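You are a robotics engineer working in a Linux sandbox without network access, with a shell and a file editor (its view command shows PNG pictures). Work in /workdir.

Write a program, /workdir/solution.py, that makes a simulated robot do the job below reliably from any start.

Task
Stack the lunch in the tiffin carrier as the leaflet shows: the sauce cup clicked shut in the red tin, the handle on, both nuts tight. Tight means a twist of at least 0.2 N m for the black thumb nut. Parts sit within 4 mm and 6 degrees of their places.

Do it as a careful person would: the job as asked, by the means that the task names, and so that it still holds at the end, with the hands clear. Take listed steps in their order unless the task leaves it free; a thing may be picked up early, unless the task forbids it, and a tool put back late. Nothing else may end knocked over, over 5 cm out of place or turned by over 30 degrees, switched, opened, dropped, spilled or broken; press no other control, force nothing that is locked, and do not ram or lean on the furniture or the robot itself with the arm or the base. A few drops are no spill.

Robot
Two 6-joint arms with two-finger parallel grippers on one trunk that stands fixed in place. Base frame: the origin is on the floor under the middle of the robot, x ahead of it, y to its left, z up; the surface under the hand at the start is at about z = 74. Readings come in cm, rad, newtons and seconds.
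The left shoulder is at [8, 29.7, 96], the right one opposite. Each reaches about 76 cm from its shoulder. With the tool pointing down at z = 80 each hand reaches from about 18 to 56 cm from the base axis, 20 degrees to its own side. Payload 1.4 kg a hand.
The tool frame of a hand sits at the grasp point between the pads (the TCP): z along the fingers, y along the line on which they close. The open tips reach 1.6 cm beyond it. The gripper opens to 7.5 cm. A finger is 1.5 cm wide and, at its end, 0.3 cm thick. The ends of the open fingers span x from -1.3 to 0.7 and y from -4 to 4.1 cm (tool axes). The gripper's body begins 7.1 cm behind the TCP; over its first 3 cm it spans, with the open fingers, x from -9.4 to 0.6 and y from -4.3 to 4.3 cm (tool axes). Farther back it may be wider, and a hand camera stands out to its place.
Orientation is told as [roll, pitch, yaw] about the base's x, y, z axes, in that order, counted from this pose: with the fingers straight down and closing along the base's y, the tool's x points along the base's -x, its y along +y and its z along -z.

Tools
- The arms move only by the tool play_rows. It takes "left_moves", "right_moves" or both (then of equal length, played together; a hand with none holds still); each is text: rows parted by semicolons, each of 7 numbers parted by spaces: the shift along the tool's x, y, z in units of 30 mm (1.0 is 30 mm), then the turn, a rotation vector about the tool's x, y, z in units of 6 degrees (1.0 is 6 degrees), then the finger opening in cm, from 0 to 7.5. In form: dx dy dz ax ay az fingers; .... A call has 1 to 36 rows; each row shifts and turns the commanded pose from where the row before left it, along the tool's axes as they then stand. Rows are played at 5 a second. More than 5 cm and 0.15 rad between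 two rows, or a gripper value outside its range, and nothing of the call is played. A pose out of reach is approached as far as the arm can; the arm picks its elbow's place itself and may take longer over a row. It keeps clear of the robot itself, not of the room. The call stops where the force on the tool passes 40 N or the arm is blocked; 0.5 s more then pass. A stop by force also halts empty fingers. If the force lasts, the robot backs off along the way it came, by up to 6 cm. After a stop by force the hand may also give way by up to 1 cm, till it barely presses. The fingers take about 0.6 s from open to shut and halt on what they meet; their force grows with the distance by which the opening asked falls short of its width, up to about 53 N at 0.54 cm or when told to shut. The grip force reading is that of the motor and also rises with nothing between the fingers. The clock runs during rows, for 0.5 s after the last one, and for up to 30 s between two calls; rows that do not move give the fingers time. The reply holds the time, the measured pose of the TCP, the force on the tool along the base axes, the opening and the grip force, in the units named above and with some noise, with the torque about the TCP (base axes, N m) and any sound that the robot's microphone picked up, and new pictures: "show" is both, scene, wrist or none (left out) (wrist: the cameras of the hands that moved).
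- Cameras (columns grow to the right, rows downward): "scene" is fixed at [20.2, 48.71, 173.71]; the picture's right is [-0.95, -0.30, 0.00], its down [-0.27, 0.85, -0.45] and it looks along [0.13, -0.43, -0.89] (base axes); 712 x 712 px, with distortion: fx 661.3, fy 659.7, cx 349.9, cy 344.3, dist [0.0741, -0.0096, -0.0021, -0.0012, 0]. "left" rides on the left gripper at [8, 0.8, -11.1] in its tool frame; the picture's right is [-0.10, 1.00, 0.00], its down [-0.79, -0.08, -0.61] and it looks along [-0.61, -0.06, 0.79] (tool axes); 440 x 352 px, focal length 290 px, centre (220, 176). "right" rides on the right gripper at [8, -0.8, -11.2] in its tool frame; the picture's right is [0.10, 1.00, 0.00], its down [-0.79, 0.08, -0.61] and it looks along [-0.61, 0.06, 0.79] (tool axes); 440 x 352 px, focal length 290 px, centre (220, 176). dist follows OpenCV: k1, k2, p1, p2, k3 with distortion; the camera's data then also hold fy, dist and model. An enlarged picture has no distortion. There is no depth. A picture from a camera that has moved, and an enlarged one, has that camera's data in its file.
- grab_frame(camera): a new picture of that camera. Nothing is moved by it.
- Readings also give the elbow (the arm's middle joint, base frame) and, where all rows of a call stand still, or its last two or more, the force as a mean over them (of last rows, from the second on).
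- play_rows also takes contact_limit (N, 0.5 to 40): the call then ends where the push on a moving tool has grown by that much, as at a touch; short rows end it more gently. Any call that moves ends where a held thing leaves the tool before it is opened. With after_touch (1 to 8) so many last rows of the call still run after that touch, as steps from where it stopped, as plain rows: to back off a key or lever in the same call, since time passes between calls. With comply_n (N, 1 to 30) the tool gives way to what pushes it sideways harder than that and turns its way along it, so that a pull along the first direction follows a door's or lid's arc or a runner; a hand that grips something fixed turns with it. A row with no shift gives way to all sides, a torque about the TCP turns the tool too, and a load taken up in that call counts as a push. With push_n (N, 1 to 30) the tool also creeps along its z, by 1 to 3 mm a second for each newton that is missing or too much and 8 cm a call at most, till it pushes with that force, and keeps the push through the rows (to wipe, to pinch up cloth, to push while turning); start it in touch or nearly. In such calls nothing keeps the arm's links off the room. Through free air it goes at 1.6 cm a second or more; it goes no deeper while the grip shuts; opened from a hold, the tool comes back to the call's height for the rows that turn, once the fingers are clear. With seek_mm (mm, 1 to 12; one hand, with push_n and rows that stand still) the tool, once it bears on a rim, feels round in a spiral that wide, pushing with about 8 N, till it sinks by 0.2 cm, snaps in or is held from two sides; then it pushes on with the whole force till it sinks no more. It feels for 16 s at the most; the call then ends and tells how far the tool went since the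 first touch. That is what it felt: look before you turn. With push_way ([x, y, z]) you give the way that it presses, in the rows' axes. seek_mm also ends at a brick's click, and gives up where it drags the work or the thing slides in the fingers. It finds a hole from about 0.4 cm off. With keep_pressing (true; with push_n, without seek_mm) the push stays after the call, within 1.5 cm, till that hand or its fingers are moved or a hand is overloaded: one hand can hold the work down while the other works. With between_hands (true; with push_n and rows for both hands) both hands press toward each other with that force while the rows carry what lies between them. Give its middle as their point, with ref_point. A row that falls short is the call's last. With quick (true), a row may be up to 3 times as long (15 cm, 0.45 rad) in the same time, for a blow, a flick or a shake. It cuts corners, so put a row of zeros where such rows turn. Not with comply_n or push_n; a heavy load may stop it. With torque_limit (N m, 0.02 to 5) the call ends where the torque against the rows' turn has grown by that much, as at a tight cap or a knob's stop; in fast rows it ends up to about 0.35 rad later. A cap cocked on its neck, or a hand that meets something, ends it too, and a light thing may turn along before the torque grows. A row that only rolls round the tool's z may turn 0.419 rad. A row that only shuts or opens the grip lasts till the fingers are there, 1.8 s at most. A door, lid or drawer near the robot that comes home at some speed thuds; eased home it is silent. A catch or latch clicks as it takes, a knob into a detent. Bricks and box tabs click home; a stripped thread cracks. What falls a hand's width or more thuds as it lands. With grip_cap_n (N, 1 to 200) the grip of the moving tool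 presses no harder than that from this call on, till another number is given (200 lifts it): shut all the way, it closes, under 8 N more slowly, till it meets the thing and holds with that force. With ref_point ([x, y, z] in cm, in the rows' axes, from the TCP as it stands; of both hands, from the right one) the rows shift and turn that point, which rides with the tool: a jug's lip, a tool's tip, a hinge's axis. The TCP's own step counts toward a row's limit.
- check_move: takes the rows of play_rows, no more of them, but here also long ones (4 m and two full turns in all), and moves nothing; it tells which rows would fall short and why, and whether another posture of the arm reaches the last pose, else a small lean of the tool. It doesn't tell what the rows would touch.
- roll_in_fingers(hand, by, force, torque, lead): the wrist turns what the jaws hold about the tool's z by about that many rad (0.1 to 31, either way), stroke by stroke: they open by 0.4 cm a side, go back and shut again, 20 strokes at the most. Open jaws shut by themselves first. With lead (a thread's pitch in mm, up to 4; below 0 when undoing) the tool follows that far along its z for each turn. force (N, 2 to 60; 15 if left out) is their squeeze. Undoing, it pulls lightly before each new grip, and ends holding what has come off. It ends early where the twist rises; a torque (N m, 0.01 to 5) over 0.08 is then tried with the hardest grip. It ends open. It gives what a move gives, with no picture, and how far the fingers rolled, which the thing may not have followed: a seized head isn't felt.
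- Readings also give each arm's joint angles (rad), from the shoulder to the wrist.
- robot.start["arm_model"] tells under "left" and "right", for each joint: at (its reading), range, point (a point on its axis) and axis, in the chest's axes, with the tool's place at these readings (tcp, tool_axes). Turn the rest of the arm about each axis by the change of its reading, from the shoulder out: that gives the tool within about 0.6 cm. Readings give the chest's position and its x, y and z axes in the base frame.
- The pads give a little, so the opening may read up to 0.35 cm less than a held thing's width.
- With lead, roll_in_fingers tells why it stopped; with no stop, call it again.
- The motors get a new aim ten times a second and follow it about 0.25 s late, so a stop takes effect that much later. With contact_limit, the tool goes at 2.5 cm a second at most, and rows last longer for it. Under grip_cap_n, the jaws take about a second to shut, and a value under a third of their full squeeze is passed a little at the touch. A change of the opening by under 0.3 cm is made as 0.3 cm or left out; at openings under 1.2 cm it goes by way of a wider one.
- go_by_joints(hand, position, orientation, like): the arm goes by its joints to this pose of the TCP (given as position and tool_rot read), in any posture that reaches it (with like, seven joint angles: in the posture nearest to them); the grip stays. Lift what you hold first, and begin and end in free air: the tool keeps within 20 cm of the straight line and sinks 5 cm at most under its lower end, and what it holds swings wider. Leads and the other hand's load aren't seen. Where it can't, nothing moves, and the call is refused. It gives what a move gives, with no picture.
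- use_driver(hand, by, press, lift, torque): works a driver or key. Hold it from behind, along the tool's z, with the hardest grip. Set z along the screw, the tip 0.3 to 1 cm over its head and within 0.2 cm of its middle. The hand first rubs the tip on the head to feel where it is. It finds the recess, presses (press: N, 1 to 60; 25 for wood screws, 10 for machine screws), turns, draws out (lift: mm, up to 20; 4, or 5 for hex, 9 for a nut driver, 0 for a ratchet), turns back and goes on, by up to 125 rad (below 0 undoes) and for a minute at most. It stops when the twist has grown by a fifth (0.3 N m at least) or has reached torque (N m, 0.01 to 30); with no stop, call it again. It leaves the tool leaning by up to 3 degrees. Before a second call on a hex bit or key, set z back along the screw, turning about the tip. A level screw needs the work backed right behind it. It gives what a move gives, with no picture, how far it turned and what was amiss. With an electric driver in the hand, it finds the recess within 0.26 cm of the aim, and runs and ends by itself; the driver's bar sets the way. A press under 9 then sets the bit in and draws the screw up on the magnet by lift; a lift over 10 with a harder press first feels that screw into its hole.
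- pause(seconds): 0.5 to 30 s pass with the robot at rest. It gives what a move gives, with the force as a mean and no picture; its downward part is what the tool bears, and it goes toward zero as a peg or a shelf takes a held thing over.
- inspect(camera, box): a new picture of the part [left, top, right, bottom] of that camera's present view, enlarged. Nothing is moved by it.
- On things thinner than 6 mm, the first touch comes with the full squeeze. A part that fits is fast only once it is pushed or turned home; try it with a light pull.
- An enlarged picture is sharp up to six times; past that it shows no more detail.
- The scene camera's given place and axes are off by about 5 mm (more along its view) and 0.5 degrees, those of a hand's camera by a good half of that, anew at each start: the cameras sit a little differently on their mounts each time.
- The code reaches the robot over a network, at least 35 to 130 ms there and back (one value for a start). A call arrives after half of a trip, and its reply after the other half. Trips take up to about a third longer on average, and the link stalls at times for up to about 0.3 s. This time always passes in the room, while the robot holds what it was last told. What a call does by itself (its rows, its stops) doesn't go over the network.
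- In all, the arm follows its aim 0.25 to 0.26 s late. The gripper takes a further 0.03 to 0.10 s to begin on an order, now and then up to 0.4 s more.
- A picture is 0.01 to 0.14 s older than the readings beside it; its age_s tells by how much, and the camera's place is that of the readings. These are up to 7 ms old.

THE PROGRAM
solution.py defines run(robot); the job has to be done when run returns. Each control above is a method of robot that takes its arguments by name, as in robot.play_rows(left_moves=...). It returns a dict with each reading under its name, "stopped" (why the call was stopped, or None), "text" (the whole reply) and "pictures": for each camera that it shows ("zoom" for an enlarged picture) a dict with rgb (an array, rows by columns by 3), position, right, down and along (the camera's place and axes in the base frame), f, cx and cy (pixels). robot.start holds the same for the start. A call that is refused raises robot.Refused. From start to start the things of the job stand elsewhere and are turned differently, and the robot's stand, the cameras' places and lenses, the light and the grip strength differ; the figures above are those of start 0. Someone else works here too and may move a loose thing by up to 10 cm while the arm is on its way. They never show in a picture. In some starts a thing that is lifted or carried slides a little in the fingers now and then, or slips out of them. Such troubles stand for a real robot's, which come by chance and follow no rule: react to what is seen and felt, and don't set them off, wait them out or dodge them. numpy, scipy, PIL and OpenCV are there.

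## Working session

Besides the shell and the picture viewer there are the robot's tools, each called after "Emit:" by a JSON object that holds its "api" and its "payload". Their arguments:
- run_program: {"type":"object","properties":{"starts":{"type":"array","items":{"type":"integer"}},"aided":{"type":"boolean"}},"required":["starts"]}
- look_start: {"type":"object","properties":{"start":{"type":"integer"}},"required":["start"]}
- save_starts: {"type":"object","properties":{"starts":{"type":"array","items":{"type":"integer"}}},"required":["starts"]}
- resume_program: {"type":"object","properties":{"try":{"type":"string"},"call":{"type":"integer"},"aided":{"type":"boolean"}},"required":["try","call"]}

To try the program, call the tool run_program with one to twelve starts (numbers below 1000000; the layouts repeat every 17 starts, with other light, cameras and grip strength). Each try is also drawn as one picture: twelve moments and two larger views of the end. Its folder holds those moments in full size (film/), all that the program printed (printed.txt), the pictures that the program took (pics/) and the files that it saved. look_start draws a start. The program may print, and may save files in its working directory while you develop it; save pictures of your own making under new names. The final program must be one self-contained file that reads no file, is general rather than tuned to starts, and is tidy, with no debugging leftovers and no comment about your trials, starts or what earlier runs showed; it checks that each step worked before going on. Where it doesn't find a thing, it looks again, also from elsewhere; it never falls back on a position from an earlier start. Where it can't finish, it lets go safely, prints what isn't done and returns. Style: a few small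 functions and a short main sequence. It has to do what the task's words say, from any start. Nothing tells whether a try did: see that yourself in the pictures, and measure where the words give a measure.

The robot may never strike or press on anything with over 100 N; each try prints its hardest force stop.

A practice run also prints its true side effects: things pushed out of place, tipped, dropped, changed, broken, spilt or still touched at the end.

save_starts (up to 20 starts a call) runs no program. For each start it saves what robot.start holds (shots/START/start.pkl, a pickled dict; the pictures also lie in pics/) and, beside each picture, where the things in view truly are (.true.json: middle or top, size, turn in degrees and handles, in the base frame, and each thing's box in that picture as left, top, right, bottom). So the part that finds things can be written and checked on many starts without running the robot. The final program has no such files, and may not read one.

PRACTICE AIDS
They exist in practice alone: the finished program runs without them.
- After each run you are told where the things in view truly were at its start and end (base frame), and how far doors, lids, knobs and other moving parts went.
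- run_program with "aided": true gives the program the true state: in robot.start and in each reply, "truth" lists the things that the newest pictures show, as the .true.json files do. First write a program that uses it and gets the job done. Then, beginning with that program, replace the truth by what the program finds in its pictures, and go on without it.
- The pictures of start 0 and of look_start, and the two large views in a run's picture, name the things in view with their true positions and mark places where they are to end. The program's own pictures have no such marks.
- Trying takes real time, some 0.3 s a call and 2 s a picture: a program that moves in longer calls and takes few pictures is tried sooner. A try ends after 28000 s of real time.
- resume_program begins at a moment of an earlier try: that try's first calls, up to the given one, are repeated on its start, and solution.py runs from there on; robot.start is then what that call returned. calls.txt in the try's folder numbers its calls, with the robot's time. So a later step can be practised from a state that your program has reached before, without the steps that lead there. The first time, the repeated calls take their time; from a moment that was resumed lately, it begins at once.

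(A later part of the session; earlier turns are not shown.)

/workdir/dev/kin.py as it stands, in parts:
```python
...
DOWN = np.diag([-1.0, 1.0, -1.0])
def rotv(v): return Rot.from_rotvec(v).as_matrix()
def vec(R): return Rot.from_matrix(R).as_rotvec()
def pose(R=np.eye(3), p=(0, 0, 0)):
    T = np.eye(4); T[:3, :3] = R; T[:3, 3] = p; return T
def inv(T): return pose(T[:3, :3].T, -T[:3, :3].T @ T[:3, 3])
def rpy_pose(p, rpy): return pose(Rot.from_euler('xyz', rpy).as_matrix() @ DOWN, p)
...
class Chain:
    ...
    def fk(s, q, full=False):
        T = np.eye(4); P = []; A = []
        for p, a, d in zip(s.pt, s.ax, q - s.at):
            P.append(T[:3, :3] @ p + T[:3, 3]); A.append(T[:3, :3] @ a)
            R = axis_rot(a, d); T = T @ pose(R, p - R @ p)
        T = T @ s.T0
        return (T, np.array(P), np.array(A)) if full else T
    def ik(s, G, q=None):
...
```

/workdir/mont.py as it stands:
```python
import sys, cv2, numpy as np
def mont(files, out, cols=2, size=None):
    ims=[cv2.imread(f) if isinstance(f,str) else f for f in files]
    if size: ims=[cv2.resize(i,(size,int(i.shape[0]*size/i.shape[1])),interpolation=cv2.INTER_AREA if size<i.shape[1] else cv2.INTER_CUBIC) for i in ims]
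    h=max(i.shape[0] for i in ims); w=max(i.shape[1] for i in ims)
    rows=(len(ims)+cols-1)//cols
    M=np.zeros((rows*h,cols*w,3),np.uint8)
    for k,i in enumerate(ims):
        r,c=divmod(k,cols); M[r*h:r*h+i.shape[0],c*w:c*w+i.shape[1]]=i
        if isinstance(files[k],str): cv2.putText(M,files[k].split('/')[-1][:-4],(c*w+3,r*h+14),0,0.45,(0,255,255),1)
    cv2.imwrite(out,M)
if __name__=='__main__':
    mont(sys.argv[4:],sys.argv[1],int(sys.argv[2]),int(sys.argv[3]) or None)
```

```bash
cd /workdir; cat $(ls -d runs/*|tail -1)/printed.txt
```

```text
[29.92, -39.17, 98.47] [-0.004, 0.01, -0.007]
0 0 0 0 0 0 7.5;0 0 0 0 0 0 7.5          1.0 [29.9, -39.19, 98.47] [-0.005, 0.012, -0.007] [-0.2, 0.9, 0.1] [-0.311, 0.105, 0.0, 1.698, 1.347, 1.578, -0.304] None
0 0 0 0 0 0 7.5;0 0 0 0 0 0 7.5          1.9 [29.9, -39.19, 98.47] [-0.005, 0.012, -0.007] [0.3, -0.6, -0.2] [-0.311, 0.105, 0.0, 1.698, 1.347, 1.578, -0.304] None
0 0 0 0 0 0 7.5;0 0 0 0 0 0 7.5          2.9 [29.9, -39.19, 98.47] [-0.005, 0.012, -0.007] [-0.6, -0.3, 0.0] [-0.311, 0.105, 0.0, 1.698, 1.347, 1.578, -0.304] None
clock: 2.9
left_position: [33.92, 28.95, 96.51]
left_tool_rot: [0.005, -0.007, -0.009]
left_wrist_force: [0.6, 0.5, -0.1]
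left_mean force: [0.15, 0.32, 0.39]
left_torque: [-0.01, 0.01, -0.01]
left_grip_width: 7.52
left_finger_force: 0.1
left_joint angles: [0.037, 0.19, 0.0, 1.676, 1.269, 1.576, 0.028]
left_elbow: [13.0, 29.72, 121.91]
right_position: [29.9, -39.19, 98.47]
right_tool_rot: [-0.005, 0.012, -0.007]
right_wrist_force: [-0.6, -0.3, 0.0]
right_mean force: [0.15, -0.29, 0.28]
right_torque: [0.01, -0.04, -0.01]
right_grip_width: 7.52
right_finger_force: 0.1
right_joint angles: [-0.311, 0.105, 0.0, 1.698, 1.347, 1.578, -0.304]
right_elbow: [10.51, -31.5, 122.29]
right joints allow a turn about the tool's z of: [2.443, -1.745]
chest position: [0.01, 0.01, 96.02]
chest axes: [[1.0, 0.0, 0.0], [0.0, 1.0, 0.0], [0.0, 0.0, 1.0]]
0.05 0 0 0 0 0 7.5                       3.8 [29.85, -39.27, 98.44] [-0.003, 0.012, -0.01] [3.0, -1.1, 1.0] [-0.314, 0.105, 0.0, 1.7, 1.347, 1.578, -0.304] None
0.05 0 0 0 0 0 7.5                       4.6 [29.67, -39.22, 98.44] [-0.004, 0.014, -0.01] [4.5, -1.1, 0.6] [-0.314, 0.099, 0.0, 1.707, 1.347, 1.578, -0.304] None
0.05 0 0 0 0 0 7.5                       5.4 [29.59, -39.19, 98.49] [-0.004, 0.012, -0.011] [4.1, -0.8, 2.0] [-0.314, 0.094, 0.0, 1.709, 1.349, 1.578, -0.304] None
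0.05 0 0 0 0 0 7.5                       6.1 [29.42, -39.21, 98.53] [-0.005, 0.012, -0.012] [4.1, -1.4, 1.9] [-0.318, 0.087, 0.0, 1.716, 1.349, 1.578, -0.305] None
0.05 0 0 0 0 0 7.5                       6.9 [29.28, -39.22, 98.58] [-0.005, 0.01, -0.014] [4.8, -0.9, 0.7] [-0.319, 0.082, 0.0, 1.719, 1.349, 1.578, -0.305] None
-0.05 0 0 0 0 0 7.5                      7.7 [29.3, -39.17, 98.54] [-0.005, 0.011, -0.01] [-3.0, 0.3, -2.2] [-0.318, 0.084, 0.0, 1.719, 1.349, 1.578, -0.305] None
-0.05 0 0 0 0 0 7.5                      8.4 [29.39, -39.17, 98.56] [-0.005, 0.011, -0.01] [-3.9, 0.8, -1.4] [-0.316, 0.086, 0.0, 1.716, 1.349, 1.578, -0.305] None
-0.05 0 0 0 0 0 7.5                      9.2 [29.58, -39.27, 98.55] [-0.005, 0.009, -0.01] [-3.4, 0.7, -1.9] [-0.318, 0.093, 0.0, 1.707, 1.349, 1.578, -0.305] None
-0.05 0 0 0 0 0 7.5                      10.1 [29.66, -39.21, 98.55] [-0.005, 0.009, -0.009] [-3.8, 1.3, -1.2] [-0.314, 0.094, 0.0, 1.707, 1.349, 1.578, -0.305] None
-0.05 0 0 0 0 0 7.5                      10.8 [29.84, -39.22, 98.55] [-0.005, 0.009, -0.007] [-3.9, 0.1, -2.3] [-0.312, 0.101, 0.0, 1.698, 1.349, 1.578, -0.305] None
0 0.05 0 0 0 0 7.5                       11.6 [29.89, -39.12, 98.54] [-0.005, 0.009, -0.004] [-1.5, -0.5, -0.7] [-0.309, 0.101, 0.0, 1.698, 1.349, 1.578, -0.304] None
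0 0.05 0 0 0 0 7.5                       12.3 [29.92, -38.96, 98.56] [-0.005, 0.009, -0.002] [0.8, -2.0, 0.9] [-0.302, 0.101, 0.0, 1.7, 1.349, 1.578, -0.302] None
0 0.05 0 0 0 0 7.5                       13.1 [29.95, -38.83, 98.55] [-0.005, 0.009, 0.0] [0.4, -1.0, -0.4] [-0.297, 0.101, 0.0, 1.7, 1.349, 1.578, -0.297] None
0 0.05 0 0 0 0 7.5                       13.9 [29.93, -38.7, 98.54] [-0.005, 0.01, -0.002] [3.8, -1.3, 1.2] [-0.295, 0.099, 0.0, 1.702, 1.349, 1.578, -0.293] None
0 0.05 0 0 0 0 7.5                       14.6 [29.93, -38.48, 98.48] [-0.003, 0.012, 0.0] [3.0, -2.2, 1.5] [-0.286, 0.099, 0.0, 1.705, 1.349, 1.578, -0.286] None
0 -0.05 0 0 0 0 7.5                      15.4 [29.93, -38.51, 98.46] [-0.003, 0.012, -0.002] [1.4, -0.7, 0.7] [-0.288, 0.099, 0.0, 1.705, 1.347, 1.578, -0.286] None
0 -0.05 0 0 0 0 7.5                      16.2 [29.89, -38.63, 98.45] [-0.003, 0.013, -0.007] [2.4, -0.5, 0.8] [-0.293, 0.099, 0.0, 1.705, 1.347, 1.578, -0.286] None
0 -0.05 0 0 0 0 7.5                      16.9 [29.83, -38.86, 98.44] [-0.003, 0.012, -0.014] [-3.0, 1.1, -2.7] [-0.302, 0.101, 0.0, 1.703, 1.347, 1.578, -0.288] None
0 -0.05 0 0 0 0 7.5                      17.7 [29.84, -38.96, 98.46] [-0.003, 0.012, -0.014] [-3.7, 1.4, -2.8] [-0.304, 0.101, 0.0, 1.703, 1.347, 1.578, -0.291] None
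0 -0.05 0 0 0 0 7.5                      18.4 [29.83, -39.04, 98.45] [-0.003, 0.012, -0.014] [-3.3, 1.5, -1.8] [-0.307, 0.103, 0.0, 1.702, 1.347, 1.578, -0.295] None
0 0 0.05 0 0 0 7.5                       19.2 [29.86, -39.03, 98.42] [-0.003, 0.012, -0.013] [-1.7, 0.8, -0.4] [-0.307, 0.103, 0.0, 1.702, 1.347, 1.578, -0.295] None
0 0 0.05 0 0 0 7.5                       20.0 [29.92, -39.07, 98.29] [-0.003, 0.014, -0.012] [-0.9, -0.1, 1.2] [-0.307, 0.106, 0.0, 1.702, 1.344, 1.578, -0.295] None
0 0 0.05 0 0 0 7.5                       20.7 [29.86, -39.03, 98.06] [-0.003, 0.016, -0.012] [2.1, -0.3, 2.1] [-0.307, 0.106, 0.0, 1.714, 1.335, 1.578, -0.295] None
0 0 0.05 0 0 0 7.5                       21.5 [29.85, -39.08, 97.92] [-0.004, 0.014, -0.014] [2.2, 0.4, 1.8] [-0.309, 0.106, 0.0, 1.719, 1.328, 1.578, -0.295] None
0 0 0.05 0 0 0 7.5                       22.3 [29.88, -39.11, 97.87] [-0.004, 0.014, -0.012] [1.3, 0.0, 1.7] [-0.309, 0.106, 0.0, 1.721, 1.326, 1.578, -0.297] None
0 0 -0.05 0 0 0 7.5                      23.0 [29.96, -39.11, 97.92] [-0.005, 0.012, -0.012] [-2.4, 0.9, -1.5] [-0.309, 0.106, 0.0, 1.719, 1.326, 1.578, -0.297] None
0 0 -0.05 0 0 0 7.5                      23.8 [29.96, -39.11, 97.94] [-0.005, 0.012, -0.012] [-1.3, 0.8, -1.9] [-0.309, 0.106, 0.0, 1.719, 1.326, 1.578, -0.297] None
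0 0 -0.05 0 0 0 7.5                      24.6 [29.98, -39.22, 98.04] [-0.005, 0.008, -0.013] [-0.3, 0.9, -1.7] [-0.312, 0.106, 0.0, 1.714, 1.33, 1.578, -0.298] None
0 0 -0.05 0 0 0 7.5                      25.3 [29.93, -39.23, 98.11] [-0.005, 0.01, -0.013] [-0.5, 1.0, -2.6] [-0.312, 0.106, 0.0, 1.71, 1.333, 1.578, -0.3] None
0 0 -0.05 0 0 0 7.5                      26.1 [29.9, -39.2, 98.28] [-0.005, 0.012, -0.012] [-0.5, 0.1, -3.1] [-0.312, 0.105, 0.0, 1.705, 1.34, 1.578, -0.3] None
0.3 0 0 0 0 0 7.5;0.3 0 0 0 0 0 7.5;0.3  27.2 [27.28, -39.11, 98.44] [-0.003, 0.014, -0.016] [3.7, 0.2, 0.7] [-0.339, 0.012, 0.0, 1.798, 1.342, 1.58, -0.323] None
0 0 0 0 0 0 7.5;0 0 0 0 0 0 7.5          28.2 [27.25, -39.12, 98.43] [-0.004, 0.014, -0.012] [3.7, -0.6, 2.2] [-0.339, 0.012, 0.0, 1.799, 1.342, 1.58, -0.326] None
-0.3 0 0 0 0 0 7.5;-0.3 0 0 0 0 0 7.5;-0 29.4 [29.96, -39.19, 98.5] [-0.005, 0.005, 0.0] [-3.4, 1.3, -2.0] [-0.309, 0.101, 0.0, 1.7, 1.344, 1.578, -0.309] None
0 0 0 0 0 0 7.5;0 0 0 0 0 0 7.5          30.3 [29.96, -39.17, 98.47] [-0.005, 0.007, -0.002] [-2.8, 0.3, -1.3] [-0.309, 0.103, 0.0, 1.7, 1.344, 1.578, -0.307] None
-0.3 0 0 0 0 0 7.5;-0.3 0 0 0 0 0 7.5;-0 31.5 [32.63, -39.22, 98.44] [-0.007, 0.003, 0.0] [-3.4, 0.9, -1.1] [-0.284, 0.199, 0.0, 1.59, 1.354, 1.578, -0.284] None
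0 0 0 0 0 0 7.5;0 0 0 0 0 0 7.5          32.5 [32.65, -39.22, 98.44] [-0.005, 0.007, -0.002] [-4.0, 0.6, -1.5] [-0.284, 0.202, 0.0, 1.587, 1.358, 1.578, -0.284] None
0.3 0 0 0 0 0 7.5;0.3 0 0 0 0 0 7.5;0.3  33.6 [29.85, -39.14, 98.45] [-0.002, 0.019, -0.014] [4.6, -0.1, 1.9] [-0.311, 0.112, 0.0, 1.693, 1.354, 1.578, -0.297] None
0 0 0 0 0 0 7.5;0 0 0 0 0 0 7.5          34.6 [29.84, -39.16, 98.42] [-0.002, 0.017, -0.012] [3.4, -0.5, 2.3] [-0.311, 0.11, 0.0, 1.696, 1.353, 1.578, -0.298] None
0 0.3 0 0 0 0 7.5;0 0.3 0 0 0 0 7.5;0 0. 35.8 [29.81, -36.61, 98.53] [-0.003, 0.016, 0.004] [4.3, -0.7, 1.4] [-0.225, 0.08, 0.0, 1.724, 1.353, 1.578, -0.23] None
0 0 0 0 0 0 7.5;0 0 0 0 0 0 7.5          36.7 [29.8, -36.56, 98.51] [-0.002, 0.016, -0.002] [1.8, -0.8, 0.0] [-0.225, 0.08, 0.0, 1.724, 1.353, 1.578, -0.223] None
0 -0.3 0 0 0 0 7.5;0 -0.3 0 0 0 0 7.5;0  37.9 [29.57, -39.1, 98.39] [-0.003, 0.016, -0.018] [-3.7, 2.0, -1.8] [-0.312, 0.098, 0.0, 1.71, 1.347, 1.578, -0.295] None
0 0 0 0 0 0 7.5;0 0 0 0 0 0 7.5          38.9 [29.58, -39.13, 98.39] [-0.004, 0.016, -0.014] [-3.9, 1.4, -1.8] [-0.312, 0.098, 0.0, 1.71, 1.347, 1.578, -0.298] None
0 -0.3 0 0 0 0 7.5;0 -0.3 0 0 0 0 7.5;0  40.0 [29.68, -41.84, 98.51] [-0.007, 0.009, -0.019] [-3.6, 3.0, -2.2] [-0.396, 0.129, 0.0, 1.67, 1.349, 1.58, -0.379] None
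0 0 0 0 0 0 7.5;0 0 0 0 0 0 7.5          41.0 [29.69, -41.86, 98.51] [-0.007, 0.009, -0.014] [-3.8, 1.8, -1.9] [-0.396, 0.129, 0.0, 1.669, 1.349, 1.58, -0.382] None
0 0.3 0 0 0 0 7.5;0 0.3 0 0 0 0 7.5;0 0. 42.3 [29.9, -39.39, 98.4] [-0.003, 0.014, 0.003] [4.2, -1.8, 1.7] [-0.316, 0.11, 0.0, 1.696, 1.347, 1.578, -0.319] None
0 0 0 0 0 0 7.5;0 0 0 0 0 0 7.5          43.2 [29.89, -39.35, 98.43] [-0.004, 0.014, -0.002] [4.5, -2.6, 1.3] [-0.314, 0.108, 0.0, 1.696, 1.349, 1.578, -0.314] None
0 0 0.3 0 0 0 7.5;0 0 0.3 0 0 0 7.5;0 0  44.4 [29.65, -39.17, 95.98] [-0.002, 0.021, 0.0] [1.8, -0.9, 1.9] [-0.311, 0.108, 0.0, 1.796, 1.257, 1.578, -0.311] None
0 0 0 0 0 0 7.5;0 0 0 0 0 0 7.5          45.4 [29.75, -39.2, 95.88] [-0.003, 0.016, -0.002] [1.6, -0.5, 2.2] [-0.312, 0.108, 0.0, 1.799, 1.248, 1.578, -0.311] None
0 0 -0.3 0 0 0 7.5;0 0 -0.3 0 0 0 7.5;0  46.5 [30.06, -39.16, 98.28] [-0.005, 0.007, -0.002] [0.6, -1.3, -1.9] [-0.307, 0.105, 0.0, 1.705, 1.337, 1.578, -0.305] None
0 0 0 0 0 0 7.5;0 0 0 0 0 0 7.5          47.5 [29.87, -39.14, 98.35] [-0.004, 0.014, -0.002] [-0.6, -0.5, -2.2] [-0.309, 0.105, 0.0, 1.703, 1.344, 1.578, -0.305] None
0 0 -0.3 0 0 0 7.5;0 0 -0.3 0 0 0 7.5;0  48.7 [30.15, -39.17, 101.21] [-0.007, 0.002, -0.002] [-4.0, 1.4, -2.7] [-0.307, 0.112, 0.0, 1.581, 1.449, 1.578, -0.305] None
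0 0 0 0 0 0 7.5;0 0 0 0 0 0 7.5          49.6 [29.99, -39.1, 101.27] [-0.005, 0.009, -0.002] [-2.7, 0.4, -1.8] [-0.305, 0.11, 0.0, 1.58, 1.457, 1.578, -0.305] None
0 0 0.3 0 0 0 7.5;0 0 0.3 0 0 0 7.5;0 0  50.8 [29.68, -39.15, 98.59] [0.0, 0.025, -0.005] [4.9, -1.2, 1.4] [-0.312, 0.108, 0.0, 1.693, 1.363, 1.578, -0.305] None
0 0 0 0 0 0 7.5;0 0 0 0 0 0 7.5          51.8 [29.82, -39.22, 98.52] [-0.002, 0.017, -0.006] [3.9, -2.0, 1.4] [-0.312, 0.108, 0.0, 1.693, 1.356, 1.578, -0.305] None
0 0 0 0.1 0 0 7.5                        52.5 [29.86, -39.14, 98.55] [-0.004, 0.017, -0.002] [-1.5, -0.4, -2.6] [-0.309, 0.108, 0.0, 1.693, 1.356, 1.58, -0.305] None
0 0 0 0.1 0 0 7.5                        53.4 [29.86, -39.04, 98.5] [-0.012, 0.018, -0.002] [3.6, -1.6, 1.1] [-0.302, 0.105, 0.0, 1.7, 1.349, 1.588, -0.3] None
0 0 0 0.1 0 0 7.5                        54.2 [29.87, -39.15, 98.52] [-0.023, 0.015, 0.0] [3.3, -1.3, 1.8] [-0.298, 0.103, 0.0, 1.7, 1.347, 1.597, -0.297] None
0 0 0 0.1 0 0 7.5                        54.9 [29.84, -39.16, 98.48] [-0.033, 0.017, -0.004] [-2.0, 0.5, -2.2] [-0.293, 0.099, 0.0, 1.705, 1.344, 1.607, -0.29] None
0 0 0 -0.1 0 0 7.5                       55.7 [29.83, -39.18, 98.48] [-0.035, 0.018, -0.003] [-1.4, -0.9, 0.1] [-0.293, 0.099, 0.0, 1.705, 1.344, 1.609, -0.29] None
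0 0 0 -0.1 0 0 7.5                       56.4 [29.78, -39.25, 98.49] [-0.029, 0.016, -0.009] [-3.2, 1.4, -1.6] [-0.3, 0.099, 0.0, 1.705, 1.344, 1.604, -0.29] None
0 0 0 -0.1 0 0 7.5                       57.2 [29.78, -39.27, 98.5] [-0.025, 0.014, -0.014] [-4.1, 1.9, -2.0] [-0.305, 0.099, 0.0, 1.703, 1.344, 1.597, -0.291] None
0 0 0 -0.1 0 0 7.5                       58.0 [29.97, -39.3, 98.47] [-0.012, 0.012, -0.012] [-2.9, 1.1, -2.0] [-0.309, 0.108, 0.0, 1.695, 1.347, 1.587, -0.297] None
0 0 0 0 0.1 0 7.5                        58.8 [29.97, -39.28, 98.48] [-0.01, 0.012, -0.011] [-1.8, 1.1, -0.7] [-0.311, 0.108, 0.0, 1.695, 1.347, 1.585, -0.298] None
0 0 0 0 0.1 0 7.5                        59.6 [29.88, -39.26, 98.45] [-0.009, 0.022, -0.01] [-3.9, 1.6, -1.8] [-0.309, 0.115, 0.0, 1.691, 1.356, 1.585, -0.298] None
0 0 0 0 0.1 0 7.5                        60.3 [30.02, -39.23, 98.49] [-0.005, 0.031, -0.009] [-3.7, 0.9, -3.1] [-0.307, 0.127, 0.0, 1.676, 1.367, 1.585, -0.298] None
0 0 0 0 0.1 0 7.5                        61.1 [29.93, -39.13, 98.46] [-0.002, 0.047, -0.007] [-3.4, 0.9, -1.8] [-0.304, 0.138, 0.0, 1.669, 1.379, 1.587, -0.298] None
0 0 0 0 -0.1 0 7.5                       61.9 [29.9, -39.22, 98.46] [-0.002, 0.047, -0.01] [0.2, 1.2, 0.0] [-0.309, 0.138, 0.0, 1.669, 1.381, 1.587, -0.298] None
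0 0 0 0 -0.1 0 7.5                       62.6 [29.81, -39.21, 98.46] [-0.002, 0.042, -0.011] [3.5, -1.4, 2.0] [-0.309, 0.129, 0.0, 1.679, 1.374, 1.585, -0.298] None
0 0 0 0 -0.1 0 7.5                       63.4 [29.84, -39.27, 98.54] [-0.005, 0.03, -0.012] [4.8, -0.6, 1.5] [-0.311, 0.12, 0.0, 1.682, 1.367, 1.585, -0.298] None
0 0 0 0 -0.1 0 7.5                       64.2 [29.8, -39.24, 98.53] [-0.007, 0.021, -0.011] [3.4, -0.6, 1.8] [-0.311, 0.11, 0.0, 1.693, 1.356, 1.583, -0.3] None
0 0 0 0 0 0.1 7.5                        64.9 [29.83, -39.28, 98.5] [-0.007, 0.017, -0.012] [3.3, 0.0, 1.4] [-0.312, 0.11, 0.0, 1.693, 1.354, 1.583, -0.3] None
0 0 0 0 0 0.1 7.5                        65.7 [29.81, -39.31, 98.5] [-0.007, 0.017, -0.021] [2.7, -1.2, 0.3] [-0.316, 0.11, 0.0, 1.693, 1.354, 1.581, -0.295] None
0 0 0 0 0 0.1 7.5                        66.4 [29.77, -39.32, 98.5] [-0.005, 0.017, -0.03] [1.3, -1.5, 1.6] [-0.318, 0.11, 0.0, 1.693, 1.354, 1.581, -0.29] None
0 0 0 0 0 0.1 7.5                        67.2 [29.75, -39.35, 98.5] [-0.005, 0.017, -0.038] [2.1, -0.5, 1.5] [-0.321, 0.11, 0.0, 1.693, 1.354, 1.581, -0.283] None
0 0 0 0 0 -0.1 7.5                       68.0 [29.71, -39.31, 98.46] [-0.004, 0.019, -0.038] [4.6, -1.0, 1.3] [-0.321, 0.108, 0.0, 1.696, 1.354, 1.58, -0.281] None
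0 0 0 0 0 -0.1 7.5                       68.8 [29.75, -39.27, 98.47] [-0.003, 0.019, -0.036] [-1.0, 0.0, -1.7] [-0.318, 0.108, 0.0, 1.696, 1.354, 1.58, -0.283] None
0 0 0 0 0 -0.1 7.5                       69.5 [29.75, -39.28, 98.45] [-0.004, 0.018, -0.026] [2.8, 0.1, 1.6] [-0.318, 0.108, 0.0, 1.696, 1.353, 1.58, -0.291] None
0 0 0 0 0 -0.1 7.5                       70.3 [29.75, -39.35, 98.45] [-0.003, 0.018, -0.016] [1.7, 0.3, 0.3] [-0.318, 0.108, 0.0, 1.696, 1.353, 1.58, -0.302] None
right hand would fall short: row 1 (row 1: joint 4 at its end (1 is at the shoulder); short by 17.0 cm and 0.0 rad; no clear posture reaches the last pose from here)
every row is in reach
taken dict_keys(['stopped', 'text', 'taken', 'pictures'])
0 0 0 0 0 0 7.5;0 0 0 0 0 0 7.5;0 0 0 0  72.0 [29.75, -39.35, 98.45] [-0.003, 0.018, -0.014] [0.8, -0.5, 0.1] [-0.318, 0.108, 0.0, 1.696, 1.353, 1.58, -0.304] None
0 0 0 0 0 0 4;0 0 0 0 0 0 4;0 0 0 0 0 0  73.9 [29.73, -39.29, 98.41] [-0.005, 0.014, -0.012] [3.5, -1.4, 0.8] [-0.316, 0.101, 0.0, 1.703, 1.347, 1.58, -0.304] None
0 0 0 0 0 0 2;0 0 0 0 0 0 2;0 0 0 0 0 0  75.7 [29.85, -39.28, 98.5] [-0.007, 0.012, -0.011] [-1.8, 0.1, 0.1] [-0.314, 0.105, 0.0, 1.698, 1.349, 1.581, -0.304] None
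0 0 0 0 0 0 0;0 0 0 0 0 0 0;0 0 0 0 0 0  77.5 [29.85, -39.29, 98.5] [-0.007, 0.012, -0.011] [0.0, 0.2, 0.1] [-0.314, 0.105, 0.0, 1.698, 1.349, 1.581, -0.304] None
4.00 times; it has an f, cx and cy of its own (352, 440, 3) {'position': array([ 21.97, -39.92, 109.78]), 'right': array([-0.0863,  0.9963, -0.0034]), 'down': array([0.7957, 0.071 , 0.6016]), 'along': array([ 0.5996,  0.0491, -0.7988]), 'f': 1160.6, 'cx': 200.0, 'cy': 304.0, 'age_s': 0.05}
5.87 times; it has an f, cx and cy of its own (352, 440, 3) {'position': array([ 21.97, -39.92, 109.78]), 'right': array([-0.0863,  0.9963, -0.0034]), 'down': array([0.7957, 0.071 , 0.6016]), 'along': array([ 0.5996,  0.0491, -0.7988]), 'f': 1702.2, 'cx': 220.0, 'cy': 387.2, 'age_s': 0.034}
1.00 times; it has an f, cx and cy of its own (352, 440, 3) {'position': array([ 21.97, -39.92, 109.78]), 'right': array([-0.0863,  0.9963, -0.0034]), 'down': array([0.7957, 0.071 , 0.6016]), 'along': array([ 0.5996,  0.0491, -0.7988]), 'f': 290.1, 'cx': 220.0, 'cy': 176.0, 'age_s': 0.027}
1.83 times; it has an f, cx and cy of its own (352, 440, 3) {'position': array([ 21.97, -39.92, 109.78]), 'right': array([-0.0863,  0.9963, -0.0034]), 'down': array([0.7957, 0.071 , 0.6016]), 'along': array([ 0.5996,  0.0491, -0.7988]), 'f': 531.9, 'cx': 220.0, 'cy': 223.7, 'age_s': 0.031}
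clock: 79.4
left_position: [33.9, 28.95, 96.5]
left_tool_rot: [0.005, -0.007, -0.007]
left_wrist_force: [0.3, 0.6, -0.6]
left_mean force: [0.0, 0.17, -0.24]
left_torque: [0.01, -0.02, -0.01]
left_grip_width: 7.52
left_finger_force: 0.0
left_joint angles: [0.037, 0.188, 0.0, 1.676, 1.269, 1.576, 0.028]
left_elbow: [13.0, 29.72, 121.91]
right_position: [29.85, -39.29, 98.5]
right_tool_rot: [-0.007, 0.012, -0.011]
right_wrist_force: [-1.3, -0.1, -0.3]
right_mean force: [-0.31, -0.19, 0.05]
right_torque: [0.01, -0.01, 0.04]
right_grip_width: 0.0
right_finger_force: 41.5
right_joint angles: [-0.314, 0.105, 0.0, 1.698, 1.349, 1.581, -0.304]
right_elbow: [10.54, -31.5, 122.29]
chest position: [0.01, 0.01, 96.02]
chest axes: [[1.0, 0.0, 0.0], [0.0, 1.0, 0.0], [0.0, 0.0, 1.0]]
cpu 0.07648727000000005
```

```bash
cd /workdir/runs/003_start7; ls pics; python3 /workdir/mont.py /tmp/a.png 3 0 f_7.5.png f_4.png f_2.png f_0.png pics/005_zoom.png pics/006_zoom.png
```

```text
000_left.json
000_left.png
000_right.json
000_right.png
000_scene.json
000_scene.png
097_right.json
097_right.png
099_right.json
099_right.png
101_right.json
101_right.png
104_right.json
104_right.png
106_right.json
106_right.png
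107_zoom.json
107_zoom.png
108_zoom.json
108_zoom.png
109_zoom.json
109_zoom.png
110_zoom.json
110_zoom.png[ WARN:0@0.021] global loadsave.cpp:275 findDecoder imread_('pics/005_zoom.png'): can't open/read file: check file path/integrity
[ WARN:0@0.021] global loadsave.cpp:275 findDecoder imread_('pics/006_zoom.png'): can't open/read file: check file path/integrity
Traceback (most recent call last):
  File "/workdir/mont.py", line 13, in <module>
    mont(sys.argv[4:],sys.argv[1],int(sys.argv[2]),int(sys.argv[3]) or None)
    ~~~~^^^^^^^^^^^^^^^^^^^^^^^^^^^^^^^^^^^^^^^^^^^^^^^^^^^^^^^^^^^^^^^^^^^^
  File "/workdir/mont.py", line 5, in mont
    h=max(i.shape[0] for i in ims); w=max(i.shape[1] for i in ims)
  File "/workdir/mont.py", line 5, in <genexpr>
    h=max(i.shape[0] for i in ims); w=max(i.shape[1] for i in ims)
          ^^^^^^^
AttributeError: 'NoneType' object has no attribute 'shape'
```

View /tmp/a.png

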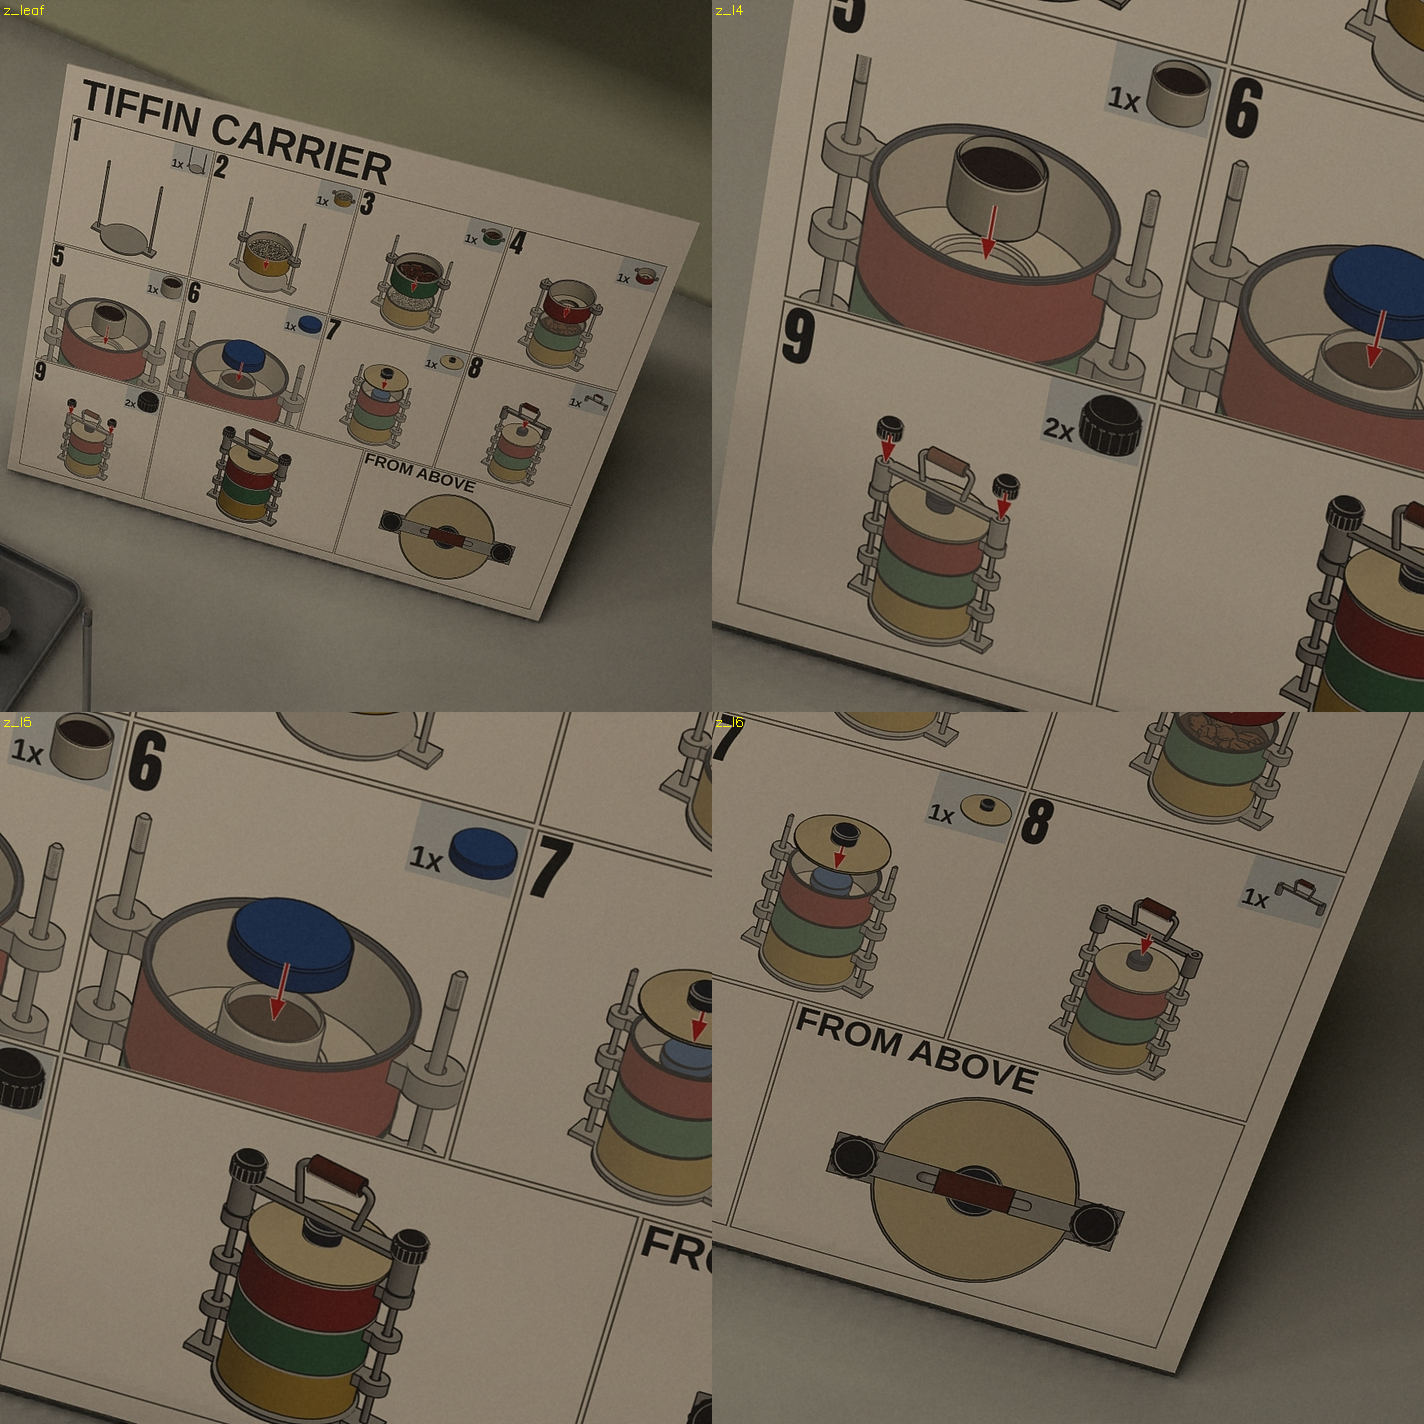

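```bash
cd /workdir/runs/003_start7; python3 /workdir/mont.py /tmp/d.png 3 0 f_7.5.png f_4.png f_2.png f_0.png pics/107_zoom.png pics/108_zoom.png
```

```text
(no output)
```

View /tmp/d.png

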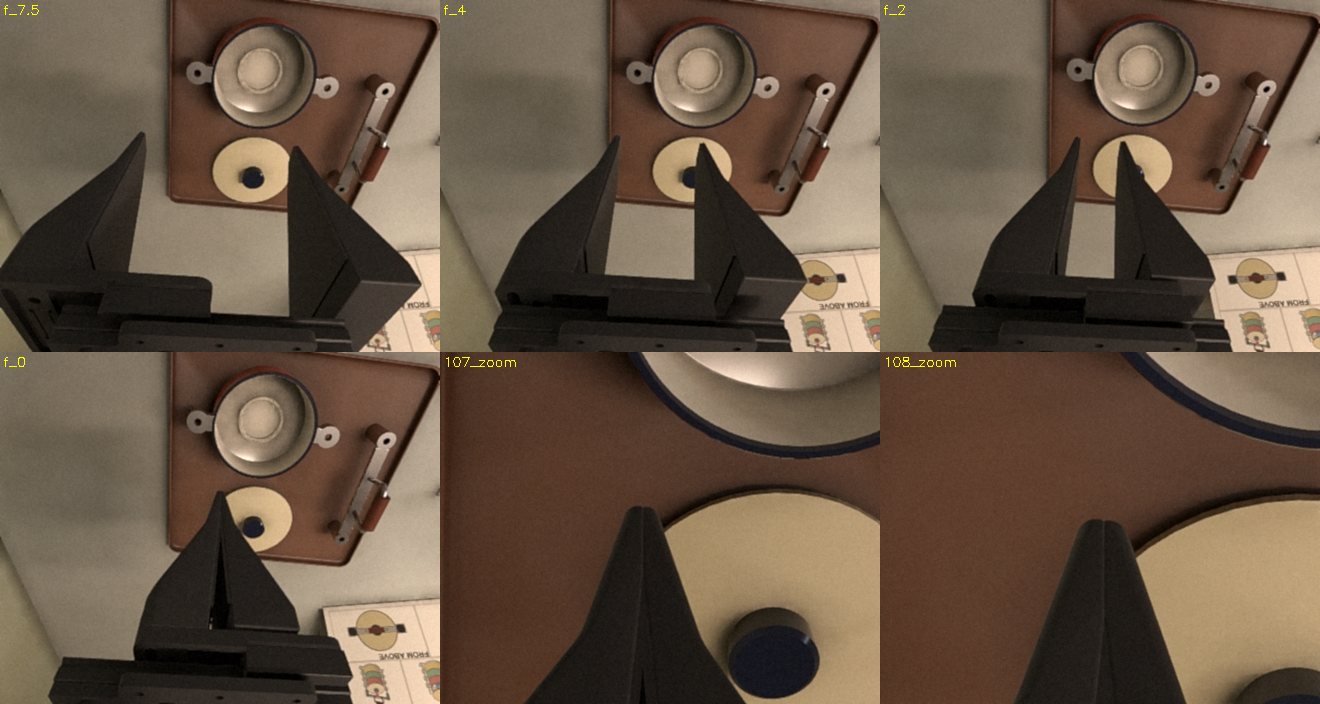

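```bash
cd /workdir
cat > dev/arm0.py <<'E'
import pickle, cv2, time
def tool(p, yaw=0, tilt=0, lean=0):
    return pose(Rot.from_euler('xyz', np.radians([lean, -tilt, yaw])).as_matrix() @ DOWN, p)
class Arm:
    def __init__(s, robot, side):
        s.robot, s.side = robot, side; s.chain = Chain(robot.start, side); s.grip = 7.5; s.read(robot.start)
    def read(s, r):
        s.r = r; s.T = rpy_pose(r[s.side + '_position'], r[s.side + '_tool_rot'])
        s.q = np.array(r[s.side + '_joint angles'])[[0, 1, 3, 4, 5, 6]]; s.width = r[s.side + '_grip_width']
        s.F = np.array(r.get(s.side + '_mean force', r[s.side + '_wrist_force']))
        return r
    def play(s, poses, still=1, **k):
        rows = []; A = s.T
        for B in poses:
            D = inv(A) @ B; A = B
            rows.append(np.r_[D[:3, 3] / 3, vec(D[:3, :3]) / np.radians(6), s.grip])
        rows += [np.r_[np.zeros(6), s.grip]] * still
        for i in range(0, len(rows), 36):
            r = s.read(s.robot.play_rows(**{s.side + '_moves': ';'.join(' '.join(f'{v:.4f}' for v in w) for w in rows[i:i + 36])}, **k))
            if r['stopped']: print('STOP', r['stopped']); break
        return r
    def line(s, G, step=2.5, turn=0.1, **k):
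        d = G[:3, 3] - s.T[:3, 3]; w = vec(G[:3, :3] @ s.T[:3, :3].T)
        n = int(max(np.linalg.norm(d) / step, np.linalg.norm(w) / turn)) + 1
        return s.play([pose(rotv(w * t) @ s.T[:3, :3], s.T[:3, 3] + d * t) for t in np.arange(1, n + 1) / n], **k)
    def shift(s, d, **k): return s.line(pose(s.T[:3, :3], s.T[:3, 3] + d), **k)
    def fingers(s, w, n=4, **k):
        s.grip = w; return s.play([], still=n, **k)
LOG = []
def snap(robot, cam, tag, arms, box=None):
    r = robot.grab_frame(camera=cam) if box is None else robot.inspect(camera=cam, box=[int(b) for b in box])
    p = dict(r['pictures'][cam if box is None else 'zoom']); p.update(tag=tag, cam=cam, q={a.side: a.q for a in arms}, T={a.side: a.T for a in arms}, F={a.side: a.F for a in arms}, width={a.side: a.width for a in arms}, truth=r.get('truth'))
    LOG.append(p); cv2.imwrite(f'p{len(LOG)-1:03d}_{tag}.png', p['rgb'][..., ::-1]); return p
def save(): pickle.dump(LOG, open('log.pkl', 'wb'))
def proj(p, X):
    d = np.asarray(X) - p['position']; z = d @ p['along']
    return np.stack([p['cx'] + p['f'] * (d @ p['right']) / z, p['cy'] + p['f'] * (d @ p['down']) / z], -1)
E
cat > dev/exp2.py <<'E'
def run(robot):
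    R, L = Arm(robot, 'right'), Arm(robot, 'left'); A = [R, L]
    rng = np.random.default_rng(0)
    tr = {t['name']: np.array(t['centre']) for t in robot.start['truth']}
    for arm, c in ((R, tr['brown tray']), (L, tr['grey tray'])):
        n = 0
        while n < 22:
            yaw = rng.uniform(-70, 70); tilt = rng.uniform(-10, 30); lean = rng.uniform(-20, 20)
            G = tool([0, 0, 0], yaw, tilt, lean)
            al = G[:3, :3] @ np.array([-0.33, 0, 0.94]); dist = rng.uniform(24, 36)
            camp = c + np.r_[rng.uniform(-4, 4, 2), 0] - al * dist
            G[:3, 3] = camp - G[:3, :3] @ np.array([8, 0, -11.2])
            if G[2, 3] < 89 or abs(G[1, 3]) < 17: continue
            q, e = arm.chain.ik(G, arm.q)
            if e > 0.05 or (q < arm.chain.lim[:, 0] + .05).any() or (q > arm.chain.lim[:, 1] - .05).any(): continue
            m = int(np.abs(q - arm.q).max() / 0.06) + 2
            arm.play([arm.chain.fk(arm.q + (q - arm.q) * t) for t in np.arange(1, m + 1) / m], still=2)
            snap(robot, arm.side, 'cal', A); n += 1
    R.line(tool([33, -33, 90], 10, 10), still=2)
    for ax in range(6):
        for sg in (1, 1, 1, -1, -1, -1, -1, 1):
            v = np.zeros(6); v[ax] = sg * (0.07 if ax < 3 else 0.15)
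            R.read(robot.play_rows(right_moves=' '.join(map(str, v)) + ' 7.5;0 0 0 0 0 0 7.5'))
            snap(robot, 'right', f'hy{ax}', A)
    save()
E
cat dev/kin.py dev/arm0.py dev/exp2.py > solution.py
```

```text
(no output)
```

Emit:
{"api": "run_program", "payload": {"starts": [7], "aided": true}}

```text
start 7: the program ran to its end; ended at 256 s after 188 calls; force stops 0; side effects: none; picture: runs/004_start7/film.png
truly, at the start (base frame, cm): tiffin frame middle [39.4, -0.4, 83.6], turned -93.0 degrees; yellow rice tin middle [28.9, 23.0, 76.9], turned -91.0 degrees; green adobo tin middle [42.9, 22.8, 76.9], turned -91.0 degrees; red sauce tin middle [31.4, -34.6, 76.9], turned -93.0 degrees; sauce cup middle [27.1, 36.5, 75.8], turned 89.0 degrees; tiffin lid middle [45.7, -33.7, 75.9], turned -107.0 degrees; carrying handle middle [39.1, -21.0, 78.5], turned -3.0 degrees; sauce cup lid middle [35.1, 36.4, 74.9], turned 89.0 degrees; black thumb nut middle [40.9, 36.3, 75.2], turned 89.0 degrees; black thumb nut middle [47.8, 38.1, 75.2], turned 83.0 degrees; grey tray middle [35.9, 26.9, 74.7], turned -91.0 degrees; brown tray middle [38.6, -31.0, 75.0], turned -93.0 degrees
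truly, at the end (base frame, cm): tiffin frame middle [39.4, -0.4, 83.6], turned -93.0 degrees; yellow rice tin middle [28.9, 23.0, 76.9], turned -91.0 degrees; green adobo tin middle [42.9, 22.8, 76.9], turned -91.0 degrees; red sauce tin middle [31.4, -34.6, 76.9], turned -93.0 degrees; sauce cup middle [27.1, 36.5, 75.8], turned 89.0 degrees; tiffin lid middle [45.7, -33.7, 75.9], turned -107.0 degrees; carrying handle middle [39.1, -21.0, 78.5], turned -3.0 degrees; sauce cup lid middle [35.1, 36.4, 74.9], turned 89.0 degrees; black thumb nut middle [40.9, 36.3, 75.2], turned 89.0 degrees; black thumb nut middle [47.8, 38.1, 75.2], turned 83.0 degrees; grey tray middle [35.9, 26.9, 74.7], turned -91.0 degrees; brown tray middle [38.6, -31.0, 75.0], turned -93.0 degrees
```

```bash
cd /workdir; cd $(ls -d runs/*|tail -1); cat printed.txt; python3 /workdir/mont.py /tmp/d.png 5 300 p00*.png p02[2-9]*.png p04[45]*.png
```

```text
(no output)
```

View /tmp/d.png

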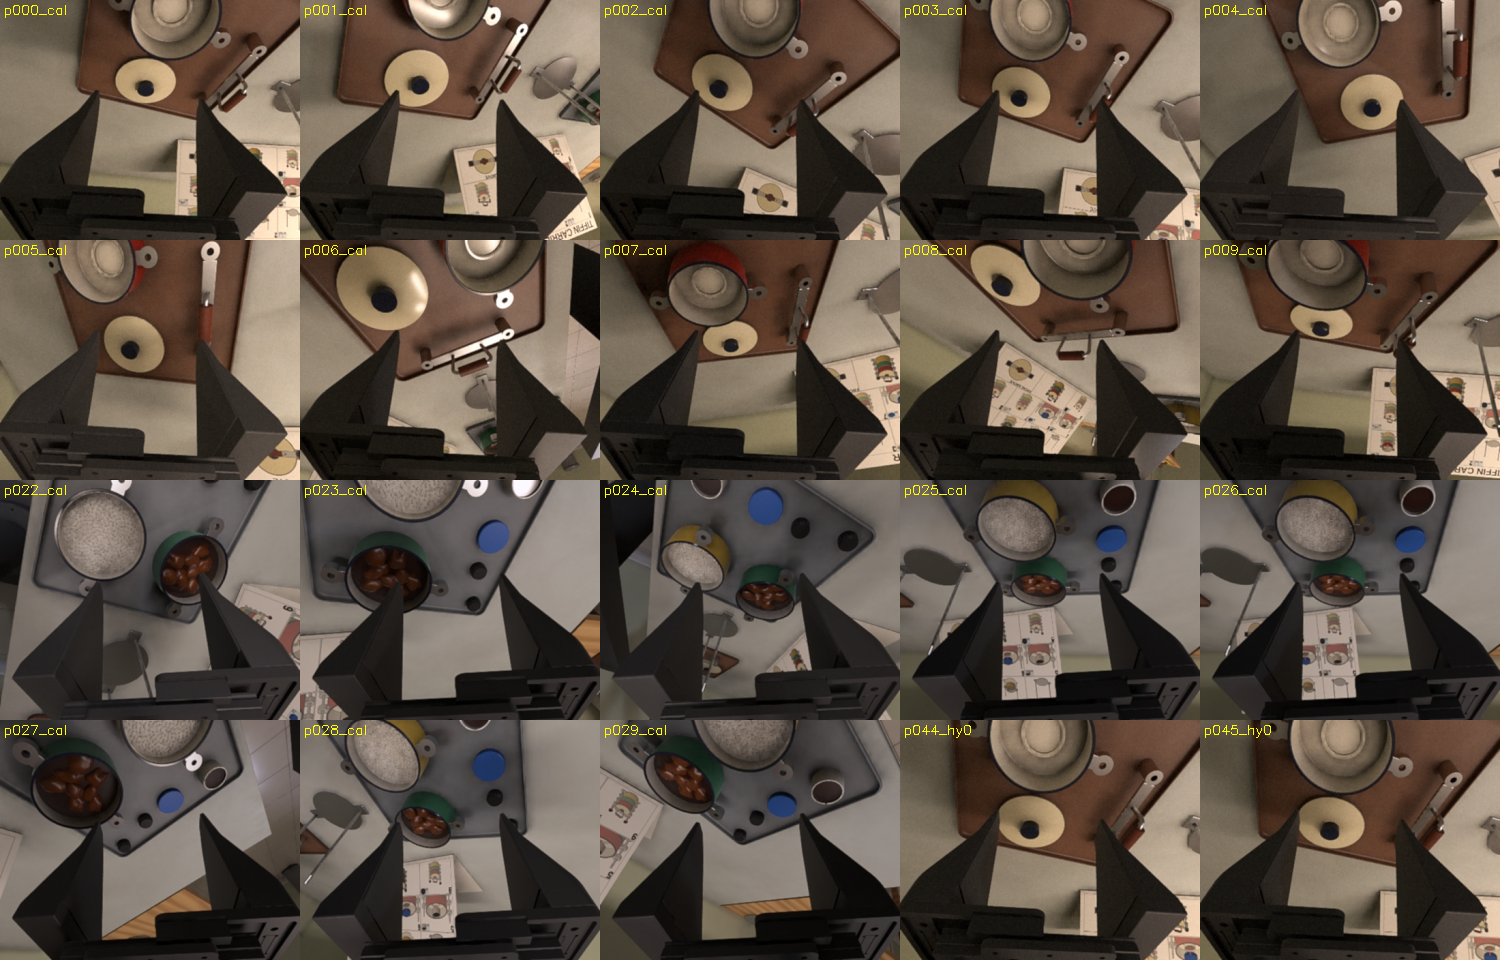

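```bash
cd /workdir; cat > dev/exp3.py <<'E'
def zoom_at(robot, cam, p, X, cm, tag, A):
    u = proj(p, X); z = (np.asarray(X) - p['position']) @ p['along']; h, w = p['rgb'].shape[:2]
    hw = max(cm * p['f'] / z / 2, w / 12); hh = hw * h / w
    u = np.clip(u, [hw, hh], [w - hw, h - hh])
    return snap(robot, cam, tag, A, [u[0] - hw, u[1] - hh, u[0] + hw, u[1] + hh])
def run(robot):
    R, L = Arm(robot, 'right'), Arm(robot, 'left'); A = [R, L]
    tr = {t['name']: np.array(t['centre']) for t in robot.start['truth']}
    S = robot.start['pictures']['scene']
    L.line(tool([33, 45, 95], 0, 0), still=2)
    R.line(tool([25, -55, 98], 0, 0), still=2)
    for k, cm in (('yellow rice tin', 18), ('green adobo tin', 18), ('sauce cup', 8), ('sauce cup lid', 8), ('black thumb nut', 8), ('tiffin frame', 24), ('carrying handle', 18), ('tiffin lid', 14)):
        zoom_at(robot, 'scene', S, tr[k], cm, k.replace(' ', '_'), A)
    for yaw, w in ((40, 7.5), (40, 0), (-50, 0), (-50, 7.5)):
        L.line(tool([33, 35, 88], yaw, 0), still=2); L.fingers(w, 5)
        zoom_at(robot, 'scene', S, L.T[:3, 3] + [0, 0, 9], 34, 'hand', A)
        zoom_at(robot, 'scene', S, L.T[:3, 3] + [0, 0, 3], 14, 'fing', A)
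    save()
E
cat dev/kin.py dev/arm0.py dev/exp3.py > solution.py
```

```text
(no output)
```

Emit:
{"api": "run_program", "payload": {"starts": [13], "aided": true}}

```text
start 13: the program ran to its end; ended at 26 s after 26 calls; force stops 0; side effects: none; picture: runs/005_start13/film.png
truly, at the start (base frame, cm): tiffin frame middle [44.3, -15.5, 83.6], turned 114.0 degrees; yellow rice tin middle [35.4, 10.5, 76.9], turned -88.0 degrees; green adobo tin middle [49.4, 11.1, 76.9], turned -88.0 degrees; red sauce tin middle [36.3, -49.2, 76.9], turned -91.0 degrees; sauce cup middle [33.1, 26.4, 75.8], turned 156.0 degrees; tiffin lid middle [50.3, -50.5, 75.9], turned 89.0 degrees; carrying handle middle [43.6, -35.4, 78.5], turned -1.0 degrees; sauce cup lid middle [40.9, 24.3, 74.9], turned 92.0 degrees; black thumb nut middle [46.7, 24.5, 75.2], turned 92.0 degrees; black thumb nut middle [52.2, 24.8, 75.2], turned 92.0 degrees; grey tray middle [42.3, 14.8, 74.7], turned -88.0 degrees; brown tray middle [43.4, -45.4, 75.0], turned -91.0 degrees
truly, at the end (base frame, cm): tiffin frame middle [44.3, -15.5, 83.6], turned 114.0 degrees; yellow rice tin middle [35.4, 10.5, 76.9], turned -88.0 degrees; green adobo tin middle [49.4, 11.1, 76.9], turned -88.0 degrees; red sauce tin middle [36.3, -49.2, 76.9], turned -91.0 degrees; sauce cup middle [33.1, 26.4, 75.8], turned 156.0 degrees; tiffin lid middle [50.3, -50.5, 75.9], turned 89.0 degrees; carrying handle middle [43.6, -35.4, 78.5], turned -1.0 degrees; sauce cup lid middle [40.9, 24.3, 74.9], turned 92.0 degrees; black thumb nut middle [46.7, 24.5, 75.2], turned 92.0 degrees; black thumb nut middle [52.2, 24.8, 75.2], turned 92.0 degrees; grey tray middle [42.3, 14.8,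 74.7], turned -88.0 degrees; brown tray middle [43.4, -45.4, 75.0], turned -91.0 degrees
```

```bash
cd /workdir; cd $(ls -d runs/*|tail -1); cat printed.txt; python3 /workdir/mont.py /tmp/d.png 4 450 p00[0-7]*.png;  python3 /workdir/mont.py /tmp/e.png 4 450 p00[89]*.png p01*.png
```

```text
(no output)
```

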